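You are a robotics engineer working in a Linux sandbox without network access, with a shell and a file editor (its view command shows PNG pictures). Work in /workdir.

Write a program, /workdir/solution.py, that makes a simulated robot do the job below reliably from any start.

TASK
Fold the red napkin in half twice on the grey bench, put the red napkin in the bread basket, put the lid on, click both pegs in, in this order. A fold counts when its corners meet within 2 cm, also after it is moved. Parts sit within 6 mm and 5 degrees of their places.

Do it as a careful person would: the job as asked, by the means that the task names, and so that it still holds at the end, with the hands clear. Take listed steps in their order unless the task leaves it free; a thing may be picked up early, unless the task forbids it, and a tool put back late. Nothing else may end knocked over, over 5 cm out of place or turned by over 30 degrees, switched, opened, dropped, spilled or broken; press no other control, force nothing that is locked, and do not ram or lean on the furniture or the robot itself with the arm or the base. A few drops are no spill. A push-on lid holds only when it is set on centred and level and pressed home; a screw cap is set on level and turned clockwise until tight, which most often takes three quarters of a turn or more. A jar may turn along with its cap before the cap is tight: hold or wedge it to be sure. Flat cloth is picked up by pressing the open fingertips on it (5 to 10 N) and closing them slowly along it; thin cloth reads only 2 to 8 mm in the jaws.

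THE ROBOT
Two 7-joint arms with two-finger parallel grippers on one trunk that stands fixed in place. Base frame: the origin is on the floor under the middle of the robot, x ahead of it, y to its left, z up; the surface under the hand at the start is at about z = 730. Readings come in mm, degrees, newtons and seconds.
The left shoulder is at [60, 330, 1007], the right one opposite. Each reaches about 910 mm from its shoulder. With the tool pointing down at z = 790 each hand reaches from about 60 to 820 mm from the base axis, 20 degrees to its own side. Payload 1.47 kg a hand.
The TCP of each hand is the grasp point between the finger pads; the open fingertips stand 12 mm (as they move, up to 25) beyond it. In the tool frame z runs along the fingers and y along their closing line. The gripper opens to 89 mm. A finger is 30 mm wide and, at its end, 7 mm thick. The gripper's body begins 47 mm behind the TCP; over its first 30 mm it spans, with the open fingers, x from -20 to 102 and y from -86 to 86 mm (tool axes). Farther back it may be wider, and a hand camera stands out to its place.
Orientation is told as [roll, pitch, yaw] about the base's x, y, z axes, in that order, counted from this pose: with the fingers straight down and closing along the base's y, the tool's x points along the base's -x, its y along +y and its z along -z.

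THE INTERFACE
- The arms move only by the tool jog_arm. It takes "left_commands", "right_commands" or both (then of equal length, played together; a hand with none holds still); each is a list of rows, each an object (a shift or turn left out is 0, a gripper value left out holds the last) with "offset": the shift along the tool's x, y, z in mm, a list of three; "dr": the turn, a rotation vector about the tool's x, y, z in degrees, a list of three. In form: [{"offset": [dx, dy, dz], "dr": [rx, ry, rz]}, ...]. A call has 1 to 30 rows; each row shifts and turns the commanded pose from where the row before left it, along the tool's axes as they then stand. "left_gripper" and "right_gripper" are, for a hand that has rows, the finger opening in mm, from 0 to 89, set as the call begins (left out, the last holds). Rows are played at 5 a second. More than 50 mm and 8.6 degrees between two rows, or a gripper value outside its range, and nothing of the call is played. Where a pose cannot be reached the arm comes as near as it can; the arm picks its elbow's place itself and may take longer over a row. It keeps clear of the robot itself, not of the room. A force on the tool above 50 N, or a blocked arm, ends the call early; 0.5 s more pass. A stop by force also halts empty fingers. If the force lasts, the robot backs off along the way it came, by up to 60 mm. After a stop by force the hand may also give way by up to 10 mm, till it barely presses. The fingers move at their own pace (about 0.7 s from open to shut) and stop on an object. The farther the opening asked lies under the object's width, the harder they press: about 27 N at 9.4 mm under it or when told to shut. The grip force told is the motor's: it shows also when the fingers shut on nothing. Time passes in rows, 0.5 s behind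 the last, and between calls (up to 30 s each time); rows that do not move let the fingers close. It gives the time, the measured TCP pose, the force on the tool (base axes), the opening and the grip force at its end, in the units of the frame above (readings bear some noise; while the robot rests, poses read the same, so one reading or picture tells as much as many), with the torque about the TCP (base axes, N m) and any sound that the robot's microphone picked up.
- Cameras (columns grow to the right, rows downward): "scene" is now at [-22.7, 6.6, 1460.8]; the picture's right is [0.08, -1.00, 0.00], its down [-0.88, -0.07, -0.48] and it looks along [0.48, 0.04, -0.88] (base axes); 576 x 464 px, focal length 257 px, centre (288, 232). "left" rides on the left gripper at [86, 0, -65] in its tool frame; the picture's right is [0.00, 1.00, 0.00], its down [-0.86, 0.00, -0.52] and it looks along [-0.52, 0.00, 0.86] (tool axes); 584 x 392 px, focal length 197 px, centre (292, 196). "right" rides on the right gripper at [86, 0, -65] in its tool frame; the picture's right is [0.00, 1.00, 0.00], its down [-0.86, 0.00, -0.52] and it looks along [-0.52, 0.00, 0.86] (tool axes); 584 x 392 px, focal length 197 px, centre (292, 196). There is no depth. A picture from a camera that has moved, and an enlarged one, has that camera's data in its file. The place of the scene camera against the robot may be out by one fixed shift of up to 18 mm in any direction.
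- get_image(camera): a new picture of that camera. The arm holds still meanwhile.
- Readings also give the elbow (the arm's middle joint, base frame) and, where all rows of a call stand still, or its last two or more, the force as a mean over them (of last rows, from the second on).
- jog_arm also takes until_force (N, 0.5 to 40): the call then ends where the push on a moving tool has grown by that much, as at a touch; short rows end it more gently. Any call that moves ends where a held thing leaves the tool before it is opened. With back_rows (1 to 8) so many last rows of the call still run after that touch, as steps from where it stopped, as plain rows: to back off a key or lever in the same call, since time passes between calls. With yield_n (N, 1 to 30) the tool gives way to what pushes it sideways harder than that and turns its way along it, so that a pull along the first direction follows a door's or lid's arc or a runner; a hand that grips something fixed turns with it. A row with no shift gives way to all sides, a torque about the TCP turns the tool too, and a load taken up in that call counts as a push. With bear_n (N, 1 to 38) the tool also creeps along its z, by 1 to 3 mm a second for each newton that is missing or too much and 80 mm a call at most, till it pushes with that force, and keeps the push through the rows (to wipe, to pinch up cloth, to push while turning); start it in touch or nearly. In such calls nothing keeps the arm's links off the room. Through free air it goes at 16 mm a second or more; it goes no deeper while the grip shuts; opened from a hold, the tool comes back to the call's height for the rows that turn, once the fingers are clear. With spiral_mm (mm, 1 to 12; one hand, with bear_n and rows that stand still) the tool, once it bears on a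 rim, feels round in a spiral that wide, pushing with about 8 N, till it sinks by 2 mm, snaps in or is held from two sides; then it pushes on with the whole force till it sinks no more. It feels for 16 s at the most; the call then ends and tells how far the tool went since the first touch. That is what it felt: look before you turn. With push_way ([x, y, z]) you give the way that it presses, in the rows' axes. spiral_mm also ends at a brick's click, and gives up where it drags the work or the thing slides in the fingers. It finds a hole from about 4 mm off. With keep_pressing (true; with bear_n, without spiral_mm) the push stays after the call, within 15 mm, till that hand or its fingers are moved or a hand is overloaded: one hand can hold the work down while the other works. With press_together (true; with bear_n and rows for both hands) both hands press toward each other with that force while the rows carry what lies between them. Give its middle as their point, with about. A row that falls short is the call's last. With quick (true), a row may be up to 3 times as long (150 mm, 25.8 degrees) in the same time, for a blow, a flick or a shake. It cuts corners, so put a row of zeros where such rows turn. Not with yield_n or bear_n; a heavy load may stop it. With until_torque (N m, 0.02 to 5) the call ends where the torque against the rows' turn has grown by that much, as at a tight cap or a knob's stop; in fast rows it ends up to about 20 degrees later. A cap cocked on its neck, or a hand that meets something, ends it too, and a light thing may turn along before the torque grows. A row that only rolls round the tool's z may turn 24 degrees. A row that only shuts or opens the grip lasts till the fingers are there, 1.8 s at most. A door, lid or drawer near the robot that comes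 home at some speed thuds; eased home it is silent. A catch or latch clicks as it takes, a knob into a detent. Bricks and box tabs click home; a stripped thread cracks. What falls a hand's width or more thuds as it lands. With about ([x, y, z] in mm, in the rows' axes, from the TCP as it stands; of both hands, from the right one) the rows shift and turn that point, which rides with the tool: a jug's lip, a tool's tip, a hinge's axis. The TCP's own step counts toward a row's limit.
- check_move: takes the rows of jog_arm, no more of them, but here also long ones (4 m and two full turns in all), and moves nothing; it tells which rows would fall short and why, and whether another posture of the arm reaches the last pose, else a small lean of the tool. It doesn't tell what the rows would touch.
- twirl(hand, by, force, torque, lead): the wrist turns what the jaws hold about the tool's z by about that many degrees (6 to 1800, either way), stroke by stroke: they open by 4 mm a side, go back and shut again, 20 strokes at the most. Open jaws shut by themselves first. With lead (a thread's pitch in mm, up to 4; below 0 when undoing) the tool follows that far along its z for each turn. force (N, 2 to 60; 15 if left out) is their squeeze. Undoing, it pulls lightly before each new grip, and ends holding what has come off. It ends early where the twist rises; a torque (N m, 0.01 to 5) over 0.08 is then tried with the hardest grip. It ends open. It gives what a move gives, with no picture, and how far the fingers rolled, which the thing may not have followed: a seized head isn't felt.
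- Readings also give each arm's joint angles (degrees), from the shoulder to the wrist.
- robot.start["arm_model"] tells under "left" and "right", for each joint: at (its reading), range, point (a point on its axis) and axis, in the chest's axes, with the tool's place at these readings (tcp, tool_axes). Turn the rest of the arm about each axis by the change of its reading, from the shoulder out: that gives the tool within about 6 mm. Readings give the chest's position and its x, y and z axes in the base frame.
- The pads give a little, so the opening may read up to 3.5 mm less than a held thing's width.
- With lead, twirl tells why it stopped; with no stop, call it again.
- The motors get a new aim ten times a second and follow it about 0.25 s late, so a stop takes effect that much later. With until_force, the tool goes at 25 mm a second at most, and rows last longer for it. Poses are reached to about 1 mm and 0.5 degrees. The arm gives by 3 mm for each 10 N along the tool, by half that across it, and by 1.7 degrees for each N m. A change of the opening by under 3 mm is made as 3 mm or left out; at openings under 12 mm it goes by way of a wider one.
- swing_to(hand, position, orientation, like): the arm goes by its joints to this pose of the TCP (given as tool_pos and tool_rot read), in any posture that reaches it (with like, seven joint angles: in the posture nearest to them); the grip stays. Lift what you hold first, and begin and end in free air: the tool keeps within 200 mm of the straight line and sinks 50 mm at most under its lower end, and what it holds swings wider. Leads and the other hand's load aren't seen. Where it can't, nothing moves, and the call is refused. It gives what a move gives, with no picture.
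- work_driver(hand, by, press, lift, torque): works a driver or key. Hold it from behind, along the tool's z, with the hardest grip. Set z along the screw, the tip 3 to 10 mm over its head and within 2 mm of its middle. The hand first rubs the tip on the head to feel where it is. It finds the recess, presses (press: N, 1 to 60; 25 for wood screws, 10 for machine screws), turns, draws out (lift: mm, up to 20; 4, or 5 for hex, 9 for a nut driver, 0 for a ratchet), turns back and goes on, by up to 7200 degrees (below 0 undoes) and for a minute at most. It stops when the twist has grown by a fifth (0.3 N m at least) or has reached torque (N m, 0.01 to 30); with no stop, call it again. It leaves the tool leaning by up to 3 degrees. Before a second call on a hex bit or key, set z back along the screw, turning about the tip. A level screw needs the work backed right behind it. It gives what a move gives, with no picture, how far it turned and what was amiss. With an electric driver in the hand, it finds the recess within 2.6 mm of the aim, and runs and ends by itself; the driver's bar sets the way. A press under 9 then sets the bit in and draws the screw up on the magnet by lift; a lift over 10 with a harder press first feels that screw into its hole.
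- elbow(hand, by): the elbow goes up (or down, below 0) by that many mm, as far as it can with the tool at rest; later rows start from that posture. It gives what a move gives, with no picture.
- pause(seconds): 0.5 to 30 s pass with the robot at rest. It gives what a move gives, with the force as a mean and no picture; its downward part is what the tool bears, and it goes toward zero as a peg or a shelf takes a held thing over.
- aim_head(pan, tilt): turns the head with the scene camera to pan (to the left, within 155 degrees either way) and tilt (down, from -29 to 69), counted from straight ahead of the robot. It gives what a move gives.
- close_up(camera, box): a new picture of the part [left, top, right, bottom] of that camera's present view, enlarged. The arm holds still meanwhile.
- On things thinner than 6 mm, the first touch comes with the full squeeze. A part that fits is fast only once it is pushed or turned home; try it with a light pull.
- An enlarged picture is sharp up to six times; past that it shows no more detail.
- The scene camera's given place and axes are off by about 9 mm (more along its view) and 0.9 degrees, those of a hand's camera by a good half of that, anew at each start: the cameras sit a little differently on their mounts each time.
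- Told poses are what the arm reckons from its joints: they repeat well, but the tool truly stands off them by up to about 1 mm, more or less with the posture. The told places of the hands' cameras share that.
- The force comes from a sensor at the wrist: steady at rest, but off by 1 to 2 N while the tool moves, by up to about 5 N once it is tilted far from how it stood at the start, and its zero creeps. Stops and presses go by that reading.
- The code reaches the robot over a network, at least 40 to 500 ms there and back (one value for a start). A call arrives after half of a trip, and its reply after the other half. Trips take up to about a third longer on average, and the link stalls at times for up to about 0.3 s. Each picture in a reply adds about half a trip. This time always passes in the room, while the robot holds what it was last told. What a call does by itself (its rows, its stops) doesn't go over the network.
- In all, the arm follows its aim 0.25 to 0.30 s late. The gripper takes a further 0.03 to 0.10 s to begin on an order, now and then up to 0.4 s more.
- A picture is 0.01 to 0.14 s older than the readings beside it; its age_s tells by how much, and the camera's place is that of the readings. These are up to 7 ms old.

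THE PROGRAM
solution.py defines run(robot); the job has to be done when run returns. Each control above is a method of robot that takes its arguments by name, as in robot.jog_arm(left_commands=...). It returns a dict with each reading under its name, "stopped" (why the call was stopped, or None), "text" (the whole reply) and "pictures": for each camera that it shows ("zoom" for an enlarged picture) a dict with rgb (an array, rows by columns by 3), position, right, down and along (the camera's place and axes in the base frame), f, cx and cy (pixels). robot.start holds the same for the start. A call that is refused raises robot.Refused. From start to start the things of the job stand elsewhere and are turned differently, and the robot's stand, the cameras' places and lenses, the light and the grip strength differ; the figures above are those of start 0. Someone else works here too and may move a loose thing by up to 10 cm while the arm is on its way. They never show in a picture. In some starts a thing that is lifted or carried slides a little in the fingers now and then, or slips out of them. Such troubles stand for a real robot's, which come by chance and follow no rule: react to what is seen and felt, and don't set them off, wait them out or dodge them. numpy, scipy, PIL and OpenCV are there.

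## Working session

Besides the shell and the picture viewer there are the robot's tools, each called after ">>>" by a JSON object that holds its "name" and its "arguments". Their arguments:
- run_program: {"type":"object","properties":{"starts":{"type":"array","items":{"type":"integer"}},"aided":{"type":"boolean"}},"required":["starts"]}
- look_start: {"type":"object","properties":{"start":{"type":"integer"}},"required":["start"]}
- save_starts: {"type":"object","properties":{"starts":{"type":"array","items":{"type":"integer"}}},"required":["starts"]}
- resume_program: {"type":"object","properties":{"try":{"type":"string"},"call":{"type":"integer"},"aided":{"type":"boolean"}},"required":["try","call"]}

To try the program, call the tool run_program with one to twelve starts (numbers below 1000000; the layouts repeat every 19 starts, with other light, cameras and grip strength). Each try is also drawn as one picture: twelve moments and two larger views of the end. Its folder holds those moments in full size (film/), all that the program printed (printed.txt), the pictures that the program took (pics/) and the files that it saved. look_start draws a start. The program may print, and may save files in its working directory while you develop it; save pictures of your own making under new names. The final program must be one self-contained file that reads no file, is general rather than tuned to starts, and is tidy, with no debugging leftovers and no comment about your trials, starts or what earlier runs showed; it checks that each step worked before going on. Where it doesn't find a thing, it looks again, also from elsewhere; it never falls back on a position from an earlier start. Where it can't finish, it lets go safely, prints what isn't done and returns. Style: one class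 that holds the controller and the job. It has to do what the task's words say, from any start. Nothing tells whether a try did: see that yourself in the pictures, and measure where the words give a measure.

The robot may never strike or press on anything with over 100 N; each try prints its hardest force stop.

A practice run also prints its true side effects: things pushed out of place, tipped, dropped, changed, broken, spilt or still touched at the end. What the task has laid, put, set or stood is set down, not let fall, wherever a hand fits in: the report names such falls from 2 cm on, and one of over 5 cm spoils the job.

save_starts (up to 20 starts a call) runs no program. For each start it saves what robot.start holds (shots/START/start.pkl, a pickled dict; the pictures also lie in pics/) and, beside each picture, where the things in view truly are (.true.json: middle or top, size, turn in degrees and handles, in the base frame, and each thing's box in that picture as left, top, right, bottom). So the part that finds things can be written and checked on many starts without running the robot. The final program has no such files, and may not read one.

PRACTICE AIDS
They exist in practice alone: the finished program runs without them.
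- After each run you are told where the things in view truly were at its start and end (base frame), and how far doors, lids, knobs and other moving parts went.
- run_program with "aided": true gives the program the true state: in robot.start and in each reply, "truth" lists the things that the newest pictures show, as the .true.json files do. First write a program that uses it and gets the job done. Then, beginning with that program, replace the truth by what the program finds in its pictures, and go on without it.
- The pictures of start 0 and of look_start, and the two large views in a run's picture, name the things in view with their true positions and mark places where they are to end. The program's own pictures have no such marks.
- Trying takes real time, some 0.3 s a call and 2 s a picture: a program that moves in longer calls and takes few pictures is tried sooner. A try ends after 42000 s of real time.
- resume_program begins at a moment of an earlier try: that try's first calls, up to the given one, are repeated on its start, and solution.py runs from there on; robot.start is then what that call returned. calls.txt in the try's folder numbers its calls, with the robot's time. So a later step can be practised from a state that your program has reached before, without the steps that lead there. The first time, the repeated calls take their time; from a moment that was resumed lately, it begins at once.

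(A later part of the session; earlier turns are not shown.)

```bash
cd /workdir; cat src/d_control.py
```

```text
class Job:
    """The controller and the job. A step that goes wrong raises RuntimeError and is tried again."""

    def __init__(self, robot):
        self.robot = robot
        self.state = dict(robot.start)
        self.mount = {}
        self.wall = None
        self.lid = self.basket = self.rack = None
        self.pegs = []
        self.heap = self.lane = np.zeros((0, 2))
        self.zone = self.way = None
        self.seats = []
        self.folds = self.passes = self.snaps = self.mishaps = 0
        self.fresh = self.stowed = self.peg_ready = False
        self.lost = True
        self.taken = {}
        self.chance = np.random.default_rng(0)

    # ------------------------------------------------------------ moving

    def pose(self, hand):
        axes = Rotation.from_euler('xyz', self.state[hand + '_tool_rot'], degrees=True).as_matrix() @ TOOL_DOWN
        tip = vec(*self.state[hand + '_tool_pos']) + TIP * axes[:, 2]
        yaw, lean = yaw_and_lean(axes)
        rolled = bearing(outward(hand, tip)) + 180 + SIDE[hand] * self.state[hand + '_joint angles'][6]
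        return make_pose(tip, rolled + wrap(yaw - rolled), lean)

    def opening(self, hand):
        return self.state[hand + '_opening']

    def holding(self, hand):
        return self.opening(hand) > 1 and self.state[hand + '_finger_force'] > 10

    def force(self, hand):
        return vec(*self.state[hand + '_ft_force'])

    def wall_overlap(self, pose, opening):
        """How far a hand would stand in the safety margin of the wall and its sill (below 0: clear)."""
        if self.wall is None:
            return 0.
        points = hull(pose, opening)
        limit = np.clip(.35 * (SILL_LOW - points[:, 2]) - SILL_OUT - 10, -SILL_OUT - 10, -5)
        return float(np.max(points[:, 0] - self.wall - limit))

    def aim(self, hand, tip, yaw, opening=0, uneven=40.):
        """A pose at tip that leans as little as reach and wall allow, and at most by uneven toward one finger."""
        pose, closing = make_pose(tip, wrist_yaw(hand, tip, yaw)[0]), heading(yaw + 90)
        for _ in range(60):
            if overreach(hand, pose) > 0:
                lean = pose.lean + outward(hand, tip)
            elif self.wall_overlap(pose, opening) > 0:
                lean = pose.lean + vec(1, 0, 0)
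            elif cramp(hand, pose) > 0 and norm(pose.lean) < 20:
                lean = pose.lean - outward(hand, tip)
            else:
                break
            lean -= closing * (lean @ closing - np.clip(lean @ closing, -uneven, uneven))
            pose = make_pose(tip, pose.yaw, lean * min(1, 40 / max(norm(lean), 1)))
        return pose

    def strain(self, hand, pose, opening, but=()):
        """What speaks against a pose: 0 if it is upright, in easy reach and clear of everything."""
        points = hull(pose, opening)
        low = points[points[:, 2] < BENCH_Z + 62]
        room = self.clearance(low, but).min() if len(low) else 99
        roll = wrist_yaw(hand, pose.tip, pose.yaw)[1]
        beyond = max(overreach(hand, pose), self.wall_overlap(pose, opening), BENCH_Z + 6 - points[8:, 2].min())
        return (.5 * norm(pose.lean) + 6 * max(0, 6 - room) + max(0, roll - 150) + .5 * max(0, cramp(hand, pose) - 20)
                + 100 * (roll > 170) + 100 * (beyond > 3))

    def hover(self, hand, pose, height, opening):
        """A pose over the given one, drawn toward the robot as far as reach and wall ask."""
        pose = shifted(pose, UP * height)
        while overreach(hand, pose) > 0:
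            pose = shifted(pose, -3 * outward(hand, pose.tip))
        return shifted(pose, vec(-max(0, self.wall_overlap(pose, opening)), 0, 0))

    def jog(self, rows, grip=None, limit=False, **options):
        """Play rows for one or both hands. Gives the reason of a stop; one by overload counts as a fault, unless limit."""
        arguments = {hand + '_commands': hand_rows for hand, hand_rows in rows.items()}
        for hand in rows if grip is not None else ():
            arguments[hand + '_gripper'] = float(grip[hand] if isinstance(grip, dict) else grip)
            if arguments[hand + '_gripper'] > self.opening(hand):
                self.taken.pop(hand, None)
        self.state.update(self.robot.jog_arm(**arguments, **options))
        stopped = self.state['stopped'] or ''
        self.snaps += any(line.startswith('heard') and 'snap' in line for line in self.state['text'].splitlines())
        if not limit and ('blocked' in stopped or 'passed its limit' in stopped):
            raise RuntimeError(stopped)
        return stopped

    def hold(self, hands, rows=1, grip=None, **options):
        """Stand still, while the fingers move or the hands bear down."""
        return self.jog({hand: [{'offset': [0, 0, 0]}] * rows for hand in hands}, grip, **options)

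    def track(self, start, end, count, opening):
        """So many steps from pose to pose, which give way to the wall."""
        poses = [between(start, end, k / count) for k in range(count + 1)]
        overlaps = [self.wall_overlap(pose, opening) for pose in poses]
        return [shifted(pose, vec(min(0, max(0, overlaps[0], overlaps[-1]) - overlap), 0, 0)) for pose, overlap in zip(poses, overlaps)]

    def move(self, ways, step=45., grip=None, settle=0, **options):
        """Take one or both hands through their poses together. Gives the reason of a stop, if any."""
        ways = {hand: [self.pose(hand)] + (way if isinstance(way, list) else [way]) for hand, way in ways.items()}
        rows = {hand: [] for hand in ways}
        for leg in range(len(next(iter(ways.values()))) - 1):
            ends = {hand: way[leg:leg + 2] for hand, way in ways.items()}
            count = 1 + int(max(max(norm(b.tip - a.tip) / step, np.hypot(b.yaw - a.yaw, norm(b.lean - a.lean)) / 8)
                                for a, b in ends.values()))
            while True:
                tracks = {hand: self.track(a, b, count, self.opening(hand)) for hand, (a, b) in ends.items()}
                if all(norm(q.tip - p.tip) < 45.5 for poses in tracks.values() for p, q in zip(poses, poses[1:])):
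                    break
                count += 1
            for hand, poses in tracks.items():
                for p, q in zip(poses, poses[1:]):
                    shift = q.tip - p.tip - TIP * (q.axes[:, 2] - p.axes[:, 2])
                    turn = Rotation.from_matrix(p.axes.T @ q.axes).as_rotvec()
                    rows[hand].append({'offset': (p.axes.T @ shift).tolist(), 'dr': np.degrees(turn).tolist()})
        rows = {hand: hand_rows + [{'offset': [0, 0, 0]}] * settle for hand, hand_rows in rows.items()}
        for first in range(0, len(next(iter(rows.values()))), 30):
            stopped = self.jog({hand: hand_rows[first:first + 30] for hand, hand_rows in rows.items()}, grip, **options)
            if stopped:
                return stopped
        return ''

    def go(self, ways, step=45., grip=None, settle=0, within=8.):
        """Move, and make sure that the hands arrive."""
        goals = {hand: way[-1] if isinstance(way, list) else way for hand, way in ways.items()}
        for _ in range(3):
            stopped = self.move(ways, step, grip, settle)
            if not stopped and all(norm(self.pose(hand).tip - goal.tip) < within for hand, goal in goals.items()):
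                return
            ways = self.remaining(ways) if stopped else goals
        raise RuntimeError('a hand does not get to its place')

    def remaining(self, ways):
        """What is left of the ways after a stop."""
        hand, way = next(iter(ways.items()))
        if not isinstance(way, list):
            return ways
        tip = self.pose(hand).tip
        detours = [norm(tip - a.tip) + norm(b.tip - tip) - norm(b.tip - a.tip) for a, b in zip(way, way[1:])]
        passed = next((k + 1 for k, detour in enumerate(detours) if detour < 2), 0)
        return {hand: way[passed:] for hand, way in ways.items()}

    def route(self, hand, goal, opening, height=110.):
        """The way up from the bench, across, and down to a pose."""
        start = self.pose(hand)
        return [self.hover(hand, pose, max(0, BENCH_Z + height - pose.tip[2]), opening) for pose in (start, goal)] + [goal]

    def travel(self, goals, grip=None, height=110., settle=0):
        """Bring hands to their poses over the things on the bench."""
        widest = {hand: max(self.opening(hand), (grip[hand] if isinstance(grip, dict) else grip) or 0) for hand in goals}
        self.go({hand: self.route(hand, goal, widest[hand], height) for hand, goal in goals.items()}, grip=grip, settle=settle)

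    def rest_pose(self, hand):
        return make_pose((400, SIDE[hand] * 440, 1010), 180 + SIDE[hand] * 90)

    def rest(self, *hands):
        """Bring hands out of the way, each to its own side."""
        goals = {hand: self.rest_pose(hand) for hand in hands}
        goals = {hand: goal for hand, goal in goals.items() if norm(self.pose(hand).tip - goal.tip) > 20}
        if goals:
            self.travel(goals)

    def make_room(self, hand, point):
        """Send the other hand away if it stands near where this one is to work."""
        other = HANDS[hand == 'left']
        if SIDE[hand] * (min(point[1], self.pose(hand).tip[1], key=lambda y: SIDE[hand] * y) - self.pose(other).tip[1]) < 330:
            self.rest(other)

    def straighten(self, hand):
        """Give an arm its plain elbow-up posture, high over the bench."""
        now = self.pose(hand)
        place = vec(380, SIDE[hand] * 330, 1080)
        self.go({hand: [make_pose((min(now.tip[0], 450), now.tip[1], max(now.tip[2], 1000)), now.yaw, now.lean),
                        make_pose(place, now.yaw)]}, within=40.)
        self.state.update(self.robot.swing_to(hand=hand, position=(place + UP * TIP).tolist(),
                                              orientation=[0, 0, 180 + SIDE[hand] * 20], like=[5, -10, 0, 120, 0, 70, 0]))

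    def ease_arms(self):
        """Straighten an arm whose joints have wandered far from the plain posture."""
        for hand in HANDS:
            joints = self.state[hand + '_joint angles']
            if max(abs(joints[k]) for k in (0, 2, 4)) > 70 or joints[5] < 0:
                self.make_room(hand, vec(380, SIDE[hand] * 330, 0))
                self.straighten(hand)

    # ------------------------------------------------------------ looking

    def picture(self, hand, centre=None, half=None):
        """A picture by a hand's camera; with centre and half, enlarged to that part of the bench."""
        if centre is None:
            return make_view(self.robot.get_image(camera=hand)['pictures'][hand], self.mount[hand])
        pose, lens = self.pose(hand), self.lens[hand]
        camera = SimpleNamespace(place=pose.tip + pose.axes @ CAMERA_PLACE, axes=pose.axes @ CAMERA_AXES, f=lens.f, centre=lens.centre)
        uv = project(camera, [centre + half * heading(a) for a in range(0, 360, 30)])
        size = vec(*lens.rgb.shape[1::-1])
        low, high = np.clip(uv.min(0), 0, size), np.clip(uv.max(0), 0, size)
        span = size * np.clip(((high - low) / size).max(), 1 / 6, 1)
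        low = np.clip((low + high - span) / 2, 0, size - span)
        reply = self.robot.close_up(camera=hand, box=[int(round(v)) for v in (*low, *(low + span))])
        return make_view(reply['pictures']['zoom'], self.mount[hand])

    def viewpoint(self, hand, centre, distance, yaw=None, pitch=13.):
        """A pose that has the camera so far over centre, or as near to that as is safe."""
        yaw = 180 + SIDE[hand] * 90 if yaw is None else yaw
        for back in range(0, 200, 8):
            lean = vec(.15 * min(back, 110), 0, 0) - heading(yaw) * pitch
            tip = centre + vec(-back, 0, distance) - tool_axes(yaw, lean) @ CAMERA_PLACE
            pose = make_pose(tip, wrist_yaw(hand, tip, yaw)[0], lean)
            if max(overreach(hand, pose), self.wall_overlap(pose, 89)) <= 0:
                break
        return self.hover(hand, pose, 0, 89)

    def look(self, hand, centre, half, distance, yaw=None, pitch=13., grip=None):
        goal = self.viewpoint(hand, centre, distance, yaw, pitch)
        self.make_room(hand, goal.tip)
        self.travel({hand: goal}, grip, settle=2)
        return self.picture(hand, centre, half)

    def calibrate(self):
        """Find how each hand camera truly sits, from the open fingers in its picture."""
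        self.lens = {hand: make_view(self.robot.get_image(camera=hand)['pictures'][hand]) for hand in HANDS}
        if min(self.opening(hand) for hand in HANDS) < 88:
            self.hold(HANDS, 4, grip=89)
        for hand in HANDS:
            (u, v), f, fits = self.lens[hand].centre, self.lens[hand].f, []
            for _ in range(5):
                box = [int(u - .68 * f), int(v - .08 * f), int(u + .68 * f), int(v + .83 * f)]
                fits.append(fit_mount(make_view(self.robot.close_up(camera=hand, box=box)['pictures']['zoom']), self.opening(hand)))
                if fits[-1][1] < .3:
                    break
                self.go({hand: shifted(self.pose(hand), vec(-25, SIDE[hand] * 40, 10))}, settle=2)
            mount, miss = min(fits, key=lambda fit: fit[1])
            self.mount[hand] = mount if miss < .5 else np.zeros(6)

    def bench_grid(self, step=2.):
        return make_grid((self.wall - BENCH_DEPTH / 2, 0), (BENCH_DEPTH / 2 - 4, BENCH_HALF + 120), step)

    def survey(self, shift):
        """Map the bench from high above: wall, lid, basket, rack, pegs and napkin."""
        high = lambda hand, y: make_pose((440 + shift, y + shift, 1130), 180 + SIDE[hand] * 90)
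        self.travel({'left': high('left', 540), 'right': high('right', -480)}, settle=2)
        views = [self.picture(hand) for hand in HANDS]
        self.travel({'left': high('left', 130)}, settle=2)
        views.append(self.picture('left'))
        self.wall = self.wall or find_wall(views)
        if self.wall is None:
            raise RuntimeError('the far edge of the bench is not seen')
        grid = self.bench_grid()
        self.note_weaves(views, grid)
        racks = [(view, rack) for view in views for rack in find_racks(view, grid, (self.lid, self.basket))]
        if racks and not self.rack:
            self.rack = min(racks, key=lambda pair: norm(at(pair[0].place) - pair[1].centre))[1]
        self.pegs = []
        for view in views:
            self.note_pegs(view, grid, forget=False)
        self.heap = max((find_napkin(view, grid) for view in views), key=len)

    def note_weaves(self, views, grid):
        """Enter the lid and the basket in the map. A basket that no longer shows by itself is under the lid."""
        sightings = [(view, weave) for view in views for weave in find_weave(view, grid)]
        sightings.sort(key=lambda pair: (not pair[1].whole, norm(at(pair[0].place) - pair[1].centre)))
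        found = {}
        for view, weave in sightings:
            if all(norm(weave.centre - other.centre) > 150 for other in found.values()):
                weave.knob = find_knob(view, weave.centre, 150)
                found.setdefault('basket' if weave.knob is None else 'lid', weave)
        if 'lid' not in found or not ('basket' in found or self.stowed):
            raise RuntimeError('the lid or the basket is not seen')
        level = TAB_TOP if 'basket' in found else BLOCK_TOP + TAB_TOP
        self.lid = SimpleNamespace(**vars(found['lid']), half=129., level=level, hole=LID_HOLE, holes=[])
        if 'basket' in found:
            self.basket = SimpleNamespace(**vars(found['basket']), half=123., level=BLOCK_TOP, hole=BASKET_HOLE, holes=[])
            self.locate('right', self.basket)
            self.locate(hand_for(self.lid.centre), self.lid)

    def note_pegs(self, view, grid, forget=True):
        """Enter the pegs that a picture shows in the map, and strike out those that it shows to be gone."""
        found = [peg for peg in find_pegs(view, grid) if self.wall - BENCH_DEPTH < peg.centre[0] < self.wall
                 and all(norm(lift_to(view, peg.centre, PEG_TOP - 6) - at(hole, PEG_TOP - 6)) > 20 for hole in self.seats)]
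        if forget:
            shown = ndimage.binary_erosion(top_view(view, grid)[1], iterations=int(12 / grid.step)).astype(float)
            self.pegs = [peg for peg in self.pegs if not sample(grid, shown, [peg.centre], 0)[0]]
        for peg in found:
            twins = [other for other in self.pegs if norm(other.centre - peg.centre) < 18]
            if peg.whole or not twins:
                self.pegs = [other for other in self.pegs if all(other is not twin for twin in twins)] + [peg]
        return found

    def locate(self, hand, thing):
        """Measure the lid or the basket by its two holes. Gives whether they are seen."""
        for shift in ((0, 0, 0), (30, 0, 0), (-30, 30, 0)):
            view = self.look(hand, at(thing.centre + shift, thing.level), 195, 390)
            pair = find_hole_pair(view, thing.centre, thing.level, thing.hole)
            if pair:
                vars(thing).update(vars(pair))
                return True
            weaves = find_weave(self.picture(hand), make_grid(thing.centre, 300, 2.))
            if weaves:
                thing.centre = min((weave.centre for weave in weaves), key=lambda centre: norm(centre - thing.centre))
        return False

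    def clearance(self, points, but=()):
        """The distance of points from the things on the bench."""
        distances = [weave_distance(points, thing) for thing in (self.lid, self.basket) if all(thing is not b for b in but)]
        distances += [box_distance(points, peg.centre, bearing(peg.way), (PEG_LENGTH / 2, PEG_RADIUS), 5)
                      for peg in self.pegs if all(peg is not b for b in but)]
        if self.rack:
            distances.append(box_distance(points, self.rack.centre, self.rack.yaw, (46, 17)))
        return np.min(distances, 0)

    def free_spot(self, hands, room, cost, but=(), edge=None, back=110.):
        """The cheapest place within easy reach that has so much room around it, or None."""
        xy = self.bench_grid(5.).xy.reshape(-1, 2)
        fits = (self.clearance(xy, but) > room) & (xy[:, 0] > self.wall - BENCH_DEPTH + (edge or room))
        fits &= (xy[:, 0] < self.wall - back) & (abs(xy[:, 1]) < BENCH_HALF - (edge or room) * .6)
        for hand in hands:
            fits &= abs(np.linalg.norm(xy - SHOULDER[hand][:2], axis=1) - 450) < 225
        for taken in (self.heap, self.lane):
            if len(taken):
                fits[fits] = spatial.cKDTree(taken).query(xy[fits])[0] > room
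        return at(xy[fits][np.argmin(cost(xy[fits]))]) if fits.any() else None
```

```bash
cd /workdir; cat src/e_rigid.py src/g_job.py
```

```text
    # ------------------------------------------------------------ the lid

    def set_down(self, hand, pose, early=14., late=5., force=4.):
        """Lower what a hand holds till it touches, about at pose. Gives how far over pose that was."""
        self.travel({hand: shifted(pose, UP * early)}, height=early + pose.tip[2] - BENCH_Z)
        self.move({hand: shifted(pose, -UP * late)}, step=4., until_force=force)
        return self.pose(hand).tip[2] - pose.tip[2]

    def let_go(self, hand, opening, rise=60.):
        """Open a little and rise."""
        self.hold([hand], 1, grip=opening)
        pose = self.pose(hand)
        self.go({hand: [shifted(pose, -25 * pose.axes[:, 2]), self.hover(hand, pose, rise, opening)]}, step=25.)

    def take_knob(self, hand, pose, opening):
        """Come down on the lid's knob and close on it. Gives the pose at which it was taken."""
        self.go({hand: shifted(pose, UP * 22)}, grip=opening)
        if self.move({hand: pose}, step=6., until_force=8):
            raise RuntimeError('the fingers landed on the knob')
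        self.hold([hand], 1, grip=0)
        if not 12 < self.opening(hand) < 36:
            raise RuntimeError('the knob was missed')
        self.taken[hand] = self.pose(hand)
        return self.pose(hand)

    def carry_lid(self, hand, centre, yaw=None, level=0.):
        """Take the lid by its knob and set it down at centre, with its holes along yaw, so high over the bench."""
        lid = self.lid
        yaw = lid.yaw if yaw is None else yaw
        options = [(wrist_yaw(hand, lid.centre, lid.yaw + 90 + a), wrist_yaw(hand, centre, yaw + 90 + b))
                   for a in (0, 180) for b in (0, 180)]
        (pick_yaw, _), (put_yaw, _) = min(options, key=lambda o: max(o[0][1], o[1][1], 110) + .3 * abs(o[0][0] - o[1][0]))
        pick = self.aim(hand, at(lid.centre, KNOB_GRIP), pick_yaw, 50)
        self.travel({hand: shifted(pick, UP * 75)}, grip=50, settle=1)
        pair = find_hole_pair(self.picture(hand), lid.centre, TAB_TOP, LID_HOLE)
        if not pair or norm(pair.centre - lid.centre) > 8:
            raise RuntimeError('the lid is no longer where it was')
        held = self.take_knob(hand, shifted(pick, pair.centre - lid.centre), 50)
        put = make_pose(at(centre, held.tip[2] - BENCH_Z + level), put_yaw, spin(UP * (put_yaw - pick_yaw)) @ held.lean)
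        self.make_room(hand, centre)
        self.go({hand: shifted(held, UP * 75)}, step=20.)
        self.go({hand: make_pose(at(centre, KNOB_GRIP + 75), put.yaw, put.lean)}, step=30.)
        if self.opening(hand) < 12:
            raise RuntimeError('the lid slipped out')
        if self.set_down(hand, put, early=26.) > 7 and level:
            raise RuntimeError('the lid does not sink onto the basket')
        lid.centre, lid.yaw, lid.level = at(centre), yaw, level + TAB_TOP
        self.let_go(hand, 50)

    def lid_spot(self):
        """A place for the lid that both hands reach."""
        near = (self.basket.centre[:2] + vec(0, 330) + vec(self.wall - 380, 0)) / 2
        for room in (175, 160, 145):
            spot = self.free_spot(HANDS, room, lambda xy: np.linalg.norm(xy - near, axis=1), [self.lid], 140, 180)
            if spot is not None:
                return spot
        raise RuntimeError('there is no room to set the lid down')

    def measure_lid(self, hand):
        """Measure the lid. One that lies askew on something is set down flat instead."""
        if self.locate(hand, self.lid):
            return
        views = [self.look(hand, at(self.lid.centre + vec(x, 0, 0), 50), 260, 330) for x in (-110, 20)]
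        knobs = [find_knob(view, self.lid.centre, 170) for view in views]
        if any(knob is None for knob in knobs):
            raise RuntimeError("the lid's knob is not seen")
        knob, spot = meeting_point(views, knobs), self.lid_spot()
        pick = self.aim(hand, knob + UP * (KNOB_GRIP - KNOB_MIDDLE), bearing(outward(hand, knob)) + 180, 64)
        self.travel({hand: shifted(pick, UP * 50)}, grip=64)
        held = self.take_knob(hand, pick, 64)
        self.taken[hand] = make_pose(at(spot, KNOB_GRIP), held.yaw, held.lean)
        self.make_room(hand, spot)
        raise RuntimeError('the lid lies askew')

    # ------------------------------------------------------------ the pegs

    def examine(self, hand, peg):
        """Look at a peg from close above. Gives the peg as it lies now."""
        centre = peg.centre
        for _ in range(3):
            found = self.note_pegs(self.look(hand, centre, 60, 200, pitch=0., grip=40), make_grid(centre, 60, .5))
            if found and min(norm(peg.centre - centre) for peg in found) < 30:
                return min(found, key=lambda peg: norm(peg.centre - centre))
            found = found or self.note_pegs(self.look(hand, centre, 190, 380), make_grid(centre, 190, 1.2))
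            if not found:
                break
            centre = min((peg.centre for peg in found), key=lambda place: norm(place - centre))
        raise RuntimeError('a peg is no longer where it was')

    def peg_grips(self, hand, peg, by_pin=False):
        """Ways to take a lying peg as (cost, pose, opening), best first: across its head, or else by its ends."""
        kinds = [(offset, askew, 38 + abs(askew) / 4, abs(offset + 11) + abs(askew) / 2)
                 for offset in (-19, -11, -3, 3) for askew in (0, -12, 12)]
        kinds += [(0, 90 + askew, 58, 25 + abs(askew)) for askew in (0, -6, 6)]
        kinds = [(offset, turn + flip, opening, cost) for offset, turn, opening, cost in kinds for flip in (0, 180)]
        grips = []
        for offset, turn, opening, cost in [(PIN_GRIP, 180, 26, 0)] if by_pin else kinds:
            yaw = bearing(peg.way) + turn
            tip = at(peg.centre + offset * peg.way, 5)
            pitch = self.aim(hand, tip, yaw, opening, uneven=7.).lean @ heading(yaw)
            pose = self.aim(hand, tip + .18 * pitch * heading(yaw), yaw, opening, uneven=7.)
            sink = min(fingertips(pose, width)[:, 2].min() for width in (opening, opening - 14)) - BENCH_Z - 1.5
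            pose = shifted(pose, -UP * sink)
            cost += self.strain(hand, pose, opening, [peg]) + .03 * wrist_yaw(hand, pose.tip, yaw)[1]
            grips.append((cost + by_pin * 2 * norm(pose.lean), pose, opening))
        return sorted(grips, key=lambda grip: grip[0])

    def take_peg(self, hand, peg, pose, opening):
        """Close a hand on a lying peg. Gives the pose at which it was taken."""
        self.make_room(hand, pose.tip)
        self.travel({hand: shifted(pose, -pose.axes[:, 2] * 28)}, grip=opening, height=80.)
        if self.move({hand: pose}, step=6., until_force=8) and self.pose(hand).tip[2] > pose.tip[2] + 4:
            raise RuntimeError('the fingers landed on something beside the peg')
        self.hold([hand], 1, grip=40 if opening > 50 else 0)
        if not self.holding(hand):
            raise RuntimeError('the peg was missed')
        self.pegs = [other for other in self.pegs if other is not peg]
        self.taken[hand] = self.pose(hand)
        return self.pose(hand)

    def move_peg(self, hand, peg, spot):
        """Bring a peg to spot, its pin away from the robot; one that lies by the wall is only drawn off it."""
        _, pose, opening = self.peg_grips(hand, peg)[0]
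        held = self.take_peg(hand, peg, pose, opening)
        if opening > 50:
            spot, rotation = peg.centre - vec(85, 0, 0), np.eye(3)
            self.go({hand: shifted(held, vec(-85, 0, 1.5))}, step=12.)
        else:
            middle = bearing(outward(hand, spot)) + 180
            turns = [wrap(way - bearing(peg.way)) + lap for way in (0, 45, -45, 90) for lap in (-360, 0, 360)]
            turn = next((turn for turn in turns if abs(held.yaw + turn - middle) < 140), middle - held.yaw)
            rotation = spin(UP * turn)
            put = make_pose(at(spot, PEG_RADIUS) + rotation @ (held.tip - peg.centre), held.yaw + turn, rotation @ held.lean)
            self.make_room(hand, spot)
            self.travel({hand: shifted(put, UP * 10)}, height=self.headroom(held.tip, spot))
            if not self.holding(hand):
                raise RuntimeError('the peg slipped out')
            self.move({hand: shifted(put, -UP * 1.5)}, step=4., until_force=3)
        self.let_go(hand, opening)
        self.pegs.append(SimpleNamespace(centre=at(spot, PEG_RADIUS), way=rotation @ peg.way, whole=True))
        return self.pegs[-1]

    def lay_peg(self, hand, peg):
        """Lay down a peg that stands on its head."""
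        way = unit(at((self.wall - BENCH_DEPTH / 2, 0)) - at(peg.centre))
        pose = self.aim(hand, at(peg.centre, 8), bearing(way), 44)
        held = self.take_peg(hand, peg, pose, 44)
        tilted = make_pose(at(peg.centre + 40 * way, 22), held.yaw, -way * 45)
        self.go({hand: [shifted(held, UP * 25), shifted(tilted, UP * 12)]}, step=20.)
        self.move({hand: shifted(tilted, -UP * 12)}, step=4., until_force=3)
        self.let_go(hand, 44)

    def headroom(self, start, end):
        """How high fingertips have to pass between two places."""
        points = np.linspace(start, end, 30)
        return 105. if min(weave_distance(points, thing).min() for thing in (self.lid, self.basket)) < 70 else 38.

    def fetch_peg(self):
        """Take a loose peg by its pin with the left hand."""
        if not self.pegs:
            raise RuntimeError('no loose peg is seen')
        peg = min(self.pegs, key=lambda peg: self.peg_grips('left', peg, by_pin=True)[0][0])
        for _ in range(5):
            hand = 'left' if peg.centre[1] > -100 else 'right'
            peg = self.examine(hand, peg)
            if not peg.whole:
                self.lay_peg(hand, peg)
                continue
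            cost, pose, opening = self.peg_grips('left', peg, by_pin=True)[0]
            if hand == 'left' and cost < 12:
                return self.take_peg(hand, peg, pose, opening)
            near = (peg.centre[:2] + 2 * vec(self.wall - 320, 130)) / 3
            spot = self.free_spot({hand, 'left'}, 70, lambda xy: np.linalg.norm(xy - near, axis=1), [peg], edge=130, back=200)
            peg = self.move_peg(hand, peg, spot)
        raise RuntimeError('the peg does not lie so that its pin can be taken')

    def hand_over(self, insert, seat):
        """Pass the peg, held by its pin, to the right hand, so that it hangs upright at the pose insert."""
        head_way = unit((0, -1, 1))
        place = vec(min(self.wall - 300, 540), max(self.basket.centre[1] + 380, 40), BENCH_Z + 75)
        give = make_pose(place, 270, (0, -45, 0))
        top = place - give.axes[:, 2] * (PEG_RADIUS - 1.5) + head_way * (PIN_GRIP + PEG_LENGTH / 2)
        frame = tool_axes(180, (0, 45, 0)) @ tool_axes(insert.yaw).T
        take = make_pose(top + frame @ (insert.tip - seat), *yaw_and_lean(frame @ insert.axes))
        take.yaw = wrist_yaw('right', take.tip, take.yaw)[0]
        self.travel({'left': give, 'right': shifted(take, head_way * 60)}, grip={'left': 0, 'right': 40}, height=75.)
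        if not self.holding('left'):
            raise RuntimeError('the peg slipped out')
        self.go({'left': give, 'right': shifted(take, head_way * 22)}, settle=1)
        if self.move({'right': take}, step=6., until_force=6):
            raise RuntimeError('the right hand met the peg end on')
        self.hold(['right'], 1, grip=0)
        if not 14 < self.opening('right') < 25:
            raise RuntimeError('the right hand missed the peg')
        self.taken['right'] = make_pose(at(place + vec(0, -60, 0), 24), take.yaw, take.lean)
        self.peg_ready = True
        self.hold(['left'], 1, grip=40)
        self.go({'left': shifted(give, -give.axes[:, 2] * 60)}, step=20., settle=1)

    def hole_pose(self, hole, outside, height, opening):
        """The right hand's pose so far outside and over the top of a seated peg, closing along the lid's rim."""
        out = unit(at(hole) - self.basket.centre)
        poses = [self.aim('right', at(hole, PEG_TOP + height) + outside * out, bearing(way), opening) for way in (out, -out)]
        return min(poses, key=lambda pose: self.strain('right', pose, opening, [self.basket, self.lid]))

    def stand_peg(self, index):
        """Stand a peg in one of the holes, through the lid's tab."""
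        hole, sightings = self.seats[index], []
        if not self.holding('right'):
            self.fetch_peg()
            self.hand_over(self.hole_pose(hole, 3, -HEAD_GRIP, 40), at(hole, PEG_TOP))
        middle = bearing(outward('right', hole)) + 180
        for yaw in sorted((middle - 90, middle + 90), key=lambda yaw: abs(yaw - self.pose('right').yaw)):
            sightings += find_holes(self.look('right', hole, 35, 200, yaw, 0.), hole, BLOCK_TOP, BASKET_HOLE, 25)[:1]
        if len(sightings) < 2 or norm(sightings[0][1] - sightings[1][1]) > 8:
            raise RuntimeError('the hole for the peg is not seen')
        self.seats[index] = (sightings[0][1] + sightings[1][1]) / 2
        insert = self.hole_pose(self.seats[index], 3, -HEAD_GRIP, 40)
        self.travel({'right': shifted(insert, UP * 30)}, height=110., settle=1)
        if not self.holding('right'):
            raise RuntimeError('the peg slipped out')
        self.move({'right': shifted(insert, UP * 2)}, step=4., until_force=10)
        if self.pose('right').tip[2] - insert.tip[2] > 11:
            self.hold(['right'], 3, bear_n=10, spiral_mm=4)
        pose = self.pose('right')
        if pose.tip[2] - insert.tip[2] > 11:
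            self.go({'right': shifted(pose, UP * 30)}, step=15.)
            raise RuntimeError('the peg does not enter its hole')
        self.seats[index] += (pose.tip - insert.tip) * vec(1, 1, 0)
        self.peg_ready = False
        self.let_go('right', 40, 38.)

    def press_peg(self, index):
        """Click a standing peg home with closed fingers.

        A slow push would tip the basket, so the pushes are short, each a little deeper than the last.
        """
        pose = self.hole_pose(self.seats[index], 0, 0, 0)
        inward = -outward('right', pose.tip)
        self.hold(['right'], 1, grip=0)
        self.travel({'right': shifted(pose, UP * 18)}, height=PEG_TOP + 24, settle=1)
        for depth in (14, 21, 25, 29, 33, 37, 37, 0):
            if not self.move({'right': shifted(pose, -UP * 4)}, step=3., until_force=2):
                break
            top = self.pose('right')
            if top.tip[2] - pose.tip[2] < (4 if self.snaps > index else 1.5):
                self.go({'right': self.hover('right', pose, 50, 0)})
                return
            if depth:
                self.move({'right': shifted(top, 2 * inward - 2.5 * UP)}, settle=1)
                top = self.pose('right')
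                self.move({'right': [shifted(top, depth * (BEND * inward - UP)), shifted(top, 2.5 * UP - 2 * inward),
                                     shifted(top, 12 * UP - 2 * inward)]}, limit=True)
        raise RuntimeError('the peg does not click in')

    def peg_stands(self, index):
        """Whether a peg's head shows over one of the holes."""
        top = at(self.seats[index], PEG_TOP + 4)
        grid = make_grid(top, 40, .7)
        head = colours(*top_view(self.look('right', top, 50, 200, pitch=0.), grid, PEG_TOP + 4)).peg
        return head[np.linalg.norm(grid.xy - top[:2], axis=-1) < 12].mean() > .35

    # ------------------------------------------------------------ the job

    def advance_napkin(self):
        """Look at the napkin and do what it needs next. Gives whether it lies folded in the basket."""
        self.ease_arms()
        napkin, folds, self.folds = self.view_napkin(), self.folds, 0
        if weave_distance(self.heap, self.basket).min() < -12:
            self.stowed = folds == 3 and self.neat('stowed', napkin)
            if not self.stowed:
                self.fetch_napkin(napkin)
        elif folds == 2 and self.neat('quarter', napkin):
            self.locate('right', self.basket)
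            self.folds = 2
            self.put_napkin(napkin)
            self.folds = 3
        elif folds == 1 and self.neat('half', napkin):
            self.folds = 1
            self.fold_again(napkin)
            self.folds = 2
        elif not self.clear_zone(napkin):
            middles, fresh, self.fresh = find_middle_line(napkin), self.fresh, False
            if middles:
                self.fold_once(middles)
                self.folds, self.passes, self.way = 1, 0, None
            elif fresh and napkin.area > .6 * NAPKIN ** 2:
                self.smooth(napkin, -self.way)
            else:
                self.passes += 1
                self.spread(napkin, 20 * (self.passes > 4))
                self.fresh = True
        return self.stowed

    def put_lid(self):
        """Bring the lid onto the basket, by way of a place that both hands reach. Gives whether it is seated."""
        self.heap = self.lane = np.zeros((0, 2))
        self.ease_arms()
        if self.lid.level > TAB_TOP:
            self.measure_lid('right')
            self.basket.centre, self.basket.yaw = self.lid.centre, self.lid.yaw
            self.seats = [at(hole, BLOCK_TOP) for hole in self.lid.holes]
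            return True
        if norm((self.lid.centre - SHOULDER['right'])[:2]) > 690:
            self.measure_lid('left')
            self.carry_lid('left', self.lid_spot(), self.basket.yaw)
        else:
            if not self.locate('right', self.basket):
                raise RuntimeError("the basket's holes are not seen")
            self.measure_lid('right')
            self.carry_lid('right', self.basket.centre, self.basket.yaw, BLOCK_TOP)
        return False

    def click_peg(self, index):
        """Stand a peg in a hole, unless one stands there, and click it home."""
        self.ease_arms()
        if not (self.mishaps and not self.holding('right') and self.peg_stands(index)):
            self.stand_peg(index)
        self.press_peg(index)
        return True

    def put_back(self, hands):
        """Set down what these hands hold, where they took it, and open them."""
        homes = {hand: self.taken[hand] for hand in hands if hand in self.taken and self.opening(hand) > .6}
        self.taken = {hand: pose for hand, pose in self.taken.items() if hand not in hands}
        if homes:
            self.travel({hand: shifted(pose, UP * 24) for hand, pose in homes.items()}, height=130.)
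            self.move({hand: shifted(pose, UP * 1) for hand, pose in homes.items()}, step=5., until_force=4)
        self.hold(hands, 1, grip={hand: min(max(self.opening(hand) + 18, 40), 89) for hand in hands})
        self.go({hand: self.hover(hand, self.pose(hand), 60, 60) for hand in hands}, step=25., within=40.)

    def recover(self):
        """Empty the hands, but for a peg that is ready for its hole, and map the bench anew."""
        self.peg_ready = self.peg_ready and self.holding('right')
        if self.mount:
            self.put_back(HANDS[:1] if self.peg_ready else HANDS)
            self.rest(*HANDS)
            self.ease_arms()
        else:
            self.calibrate()
            for hand in HANDS:
                self.straighten(hand)
        self.survey((0, -50, 40)[self.mishaps % 3])
        if not self.stowed:
            self.plan_zone()
        self.lost = False

    def work(self, step, rounds):
        """Repeat a step till it says that its part is done, and recover from what goes wrong. Gives whether it is."""
        self.mishaps = 0
        for _ in range(rounds):
            try:
                if self.lost:
                    self.recover()
                if step():
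                    return True
            except (RuntimeError, self.robot.Refused) as trouble:
                print('Trying again:', trouble)
                self.lost, self.mishaps = True, self.mishaps + 1
        return False

    def run(self):
        parts = [('fold the napkin twice and put it in the basket', self.advance_napkin, 90), ('put the lid on', self.put_lid, 14),
                 ('click the first peg in', lambda: self.click_peg(0), 8), ('click the second peg in', lambda: self.click_peg(1), 8)]
        while parts and self.work(*parts[0][1:]):
            parts.pop(0)
        try:
            if parts:
                self.put_back(HANDS)
            self.rest(*HANDS)
        except (RuntimeError, self.robot.Refused) as trouble:
            print('The hands are not drawn back:', trouble)
        print('Not done: ' + '; '.join(part[0] for part in parts) if parts else 'The job is done.')


def run(robot):
    Job(robot).run()
```

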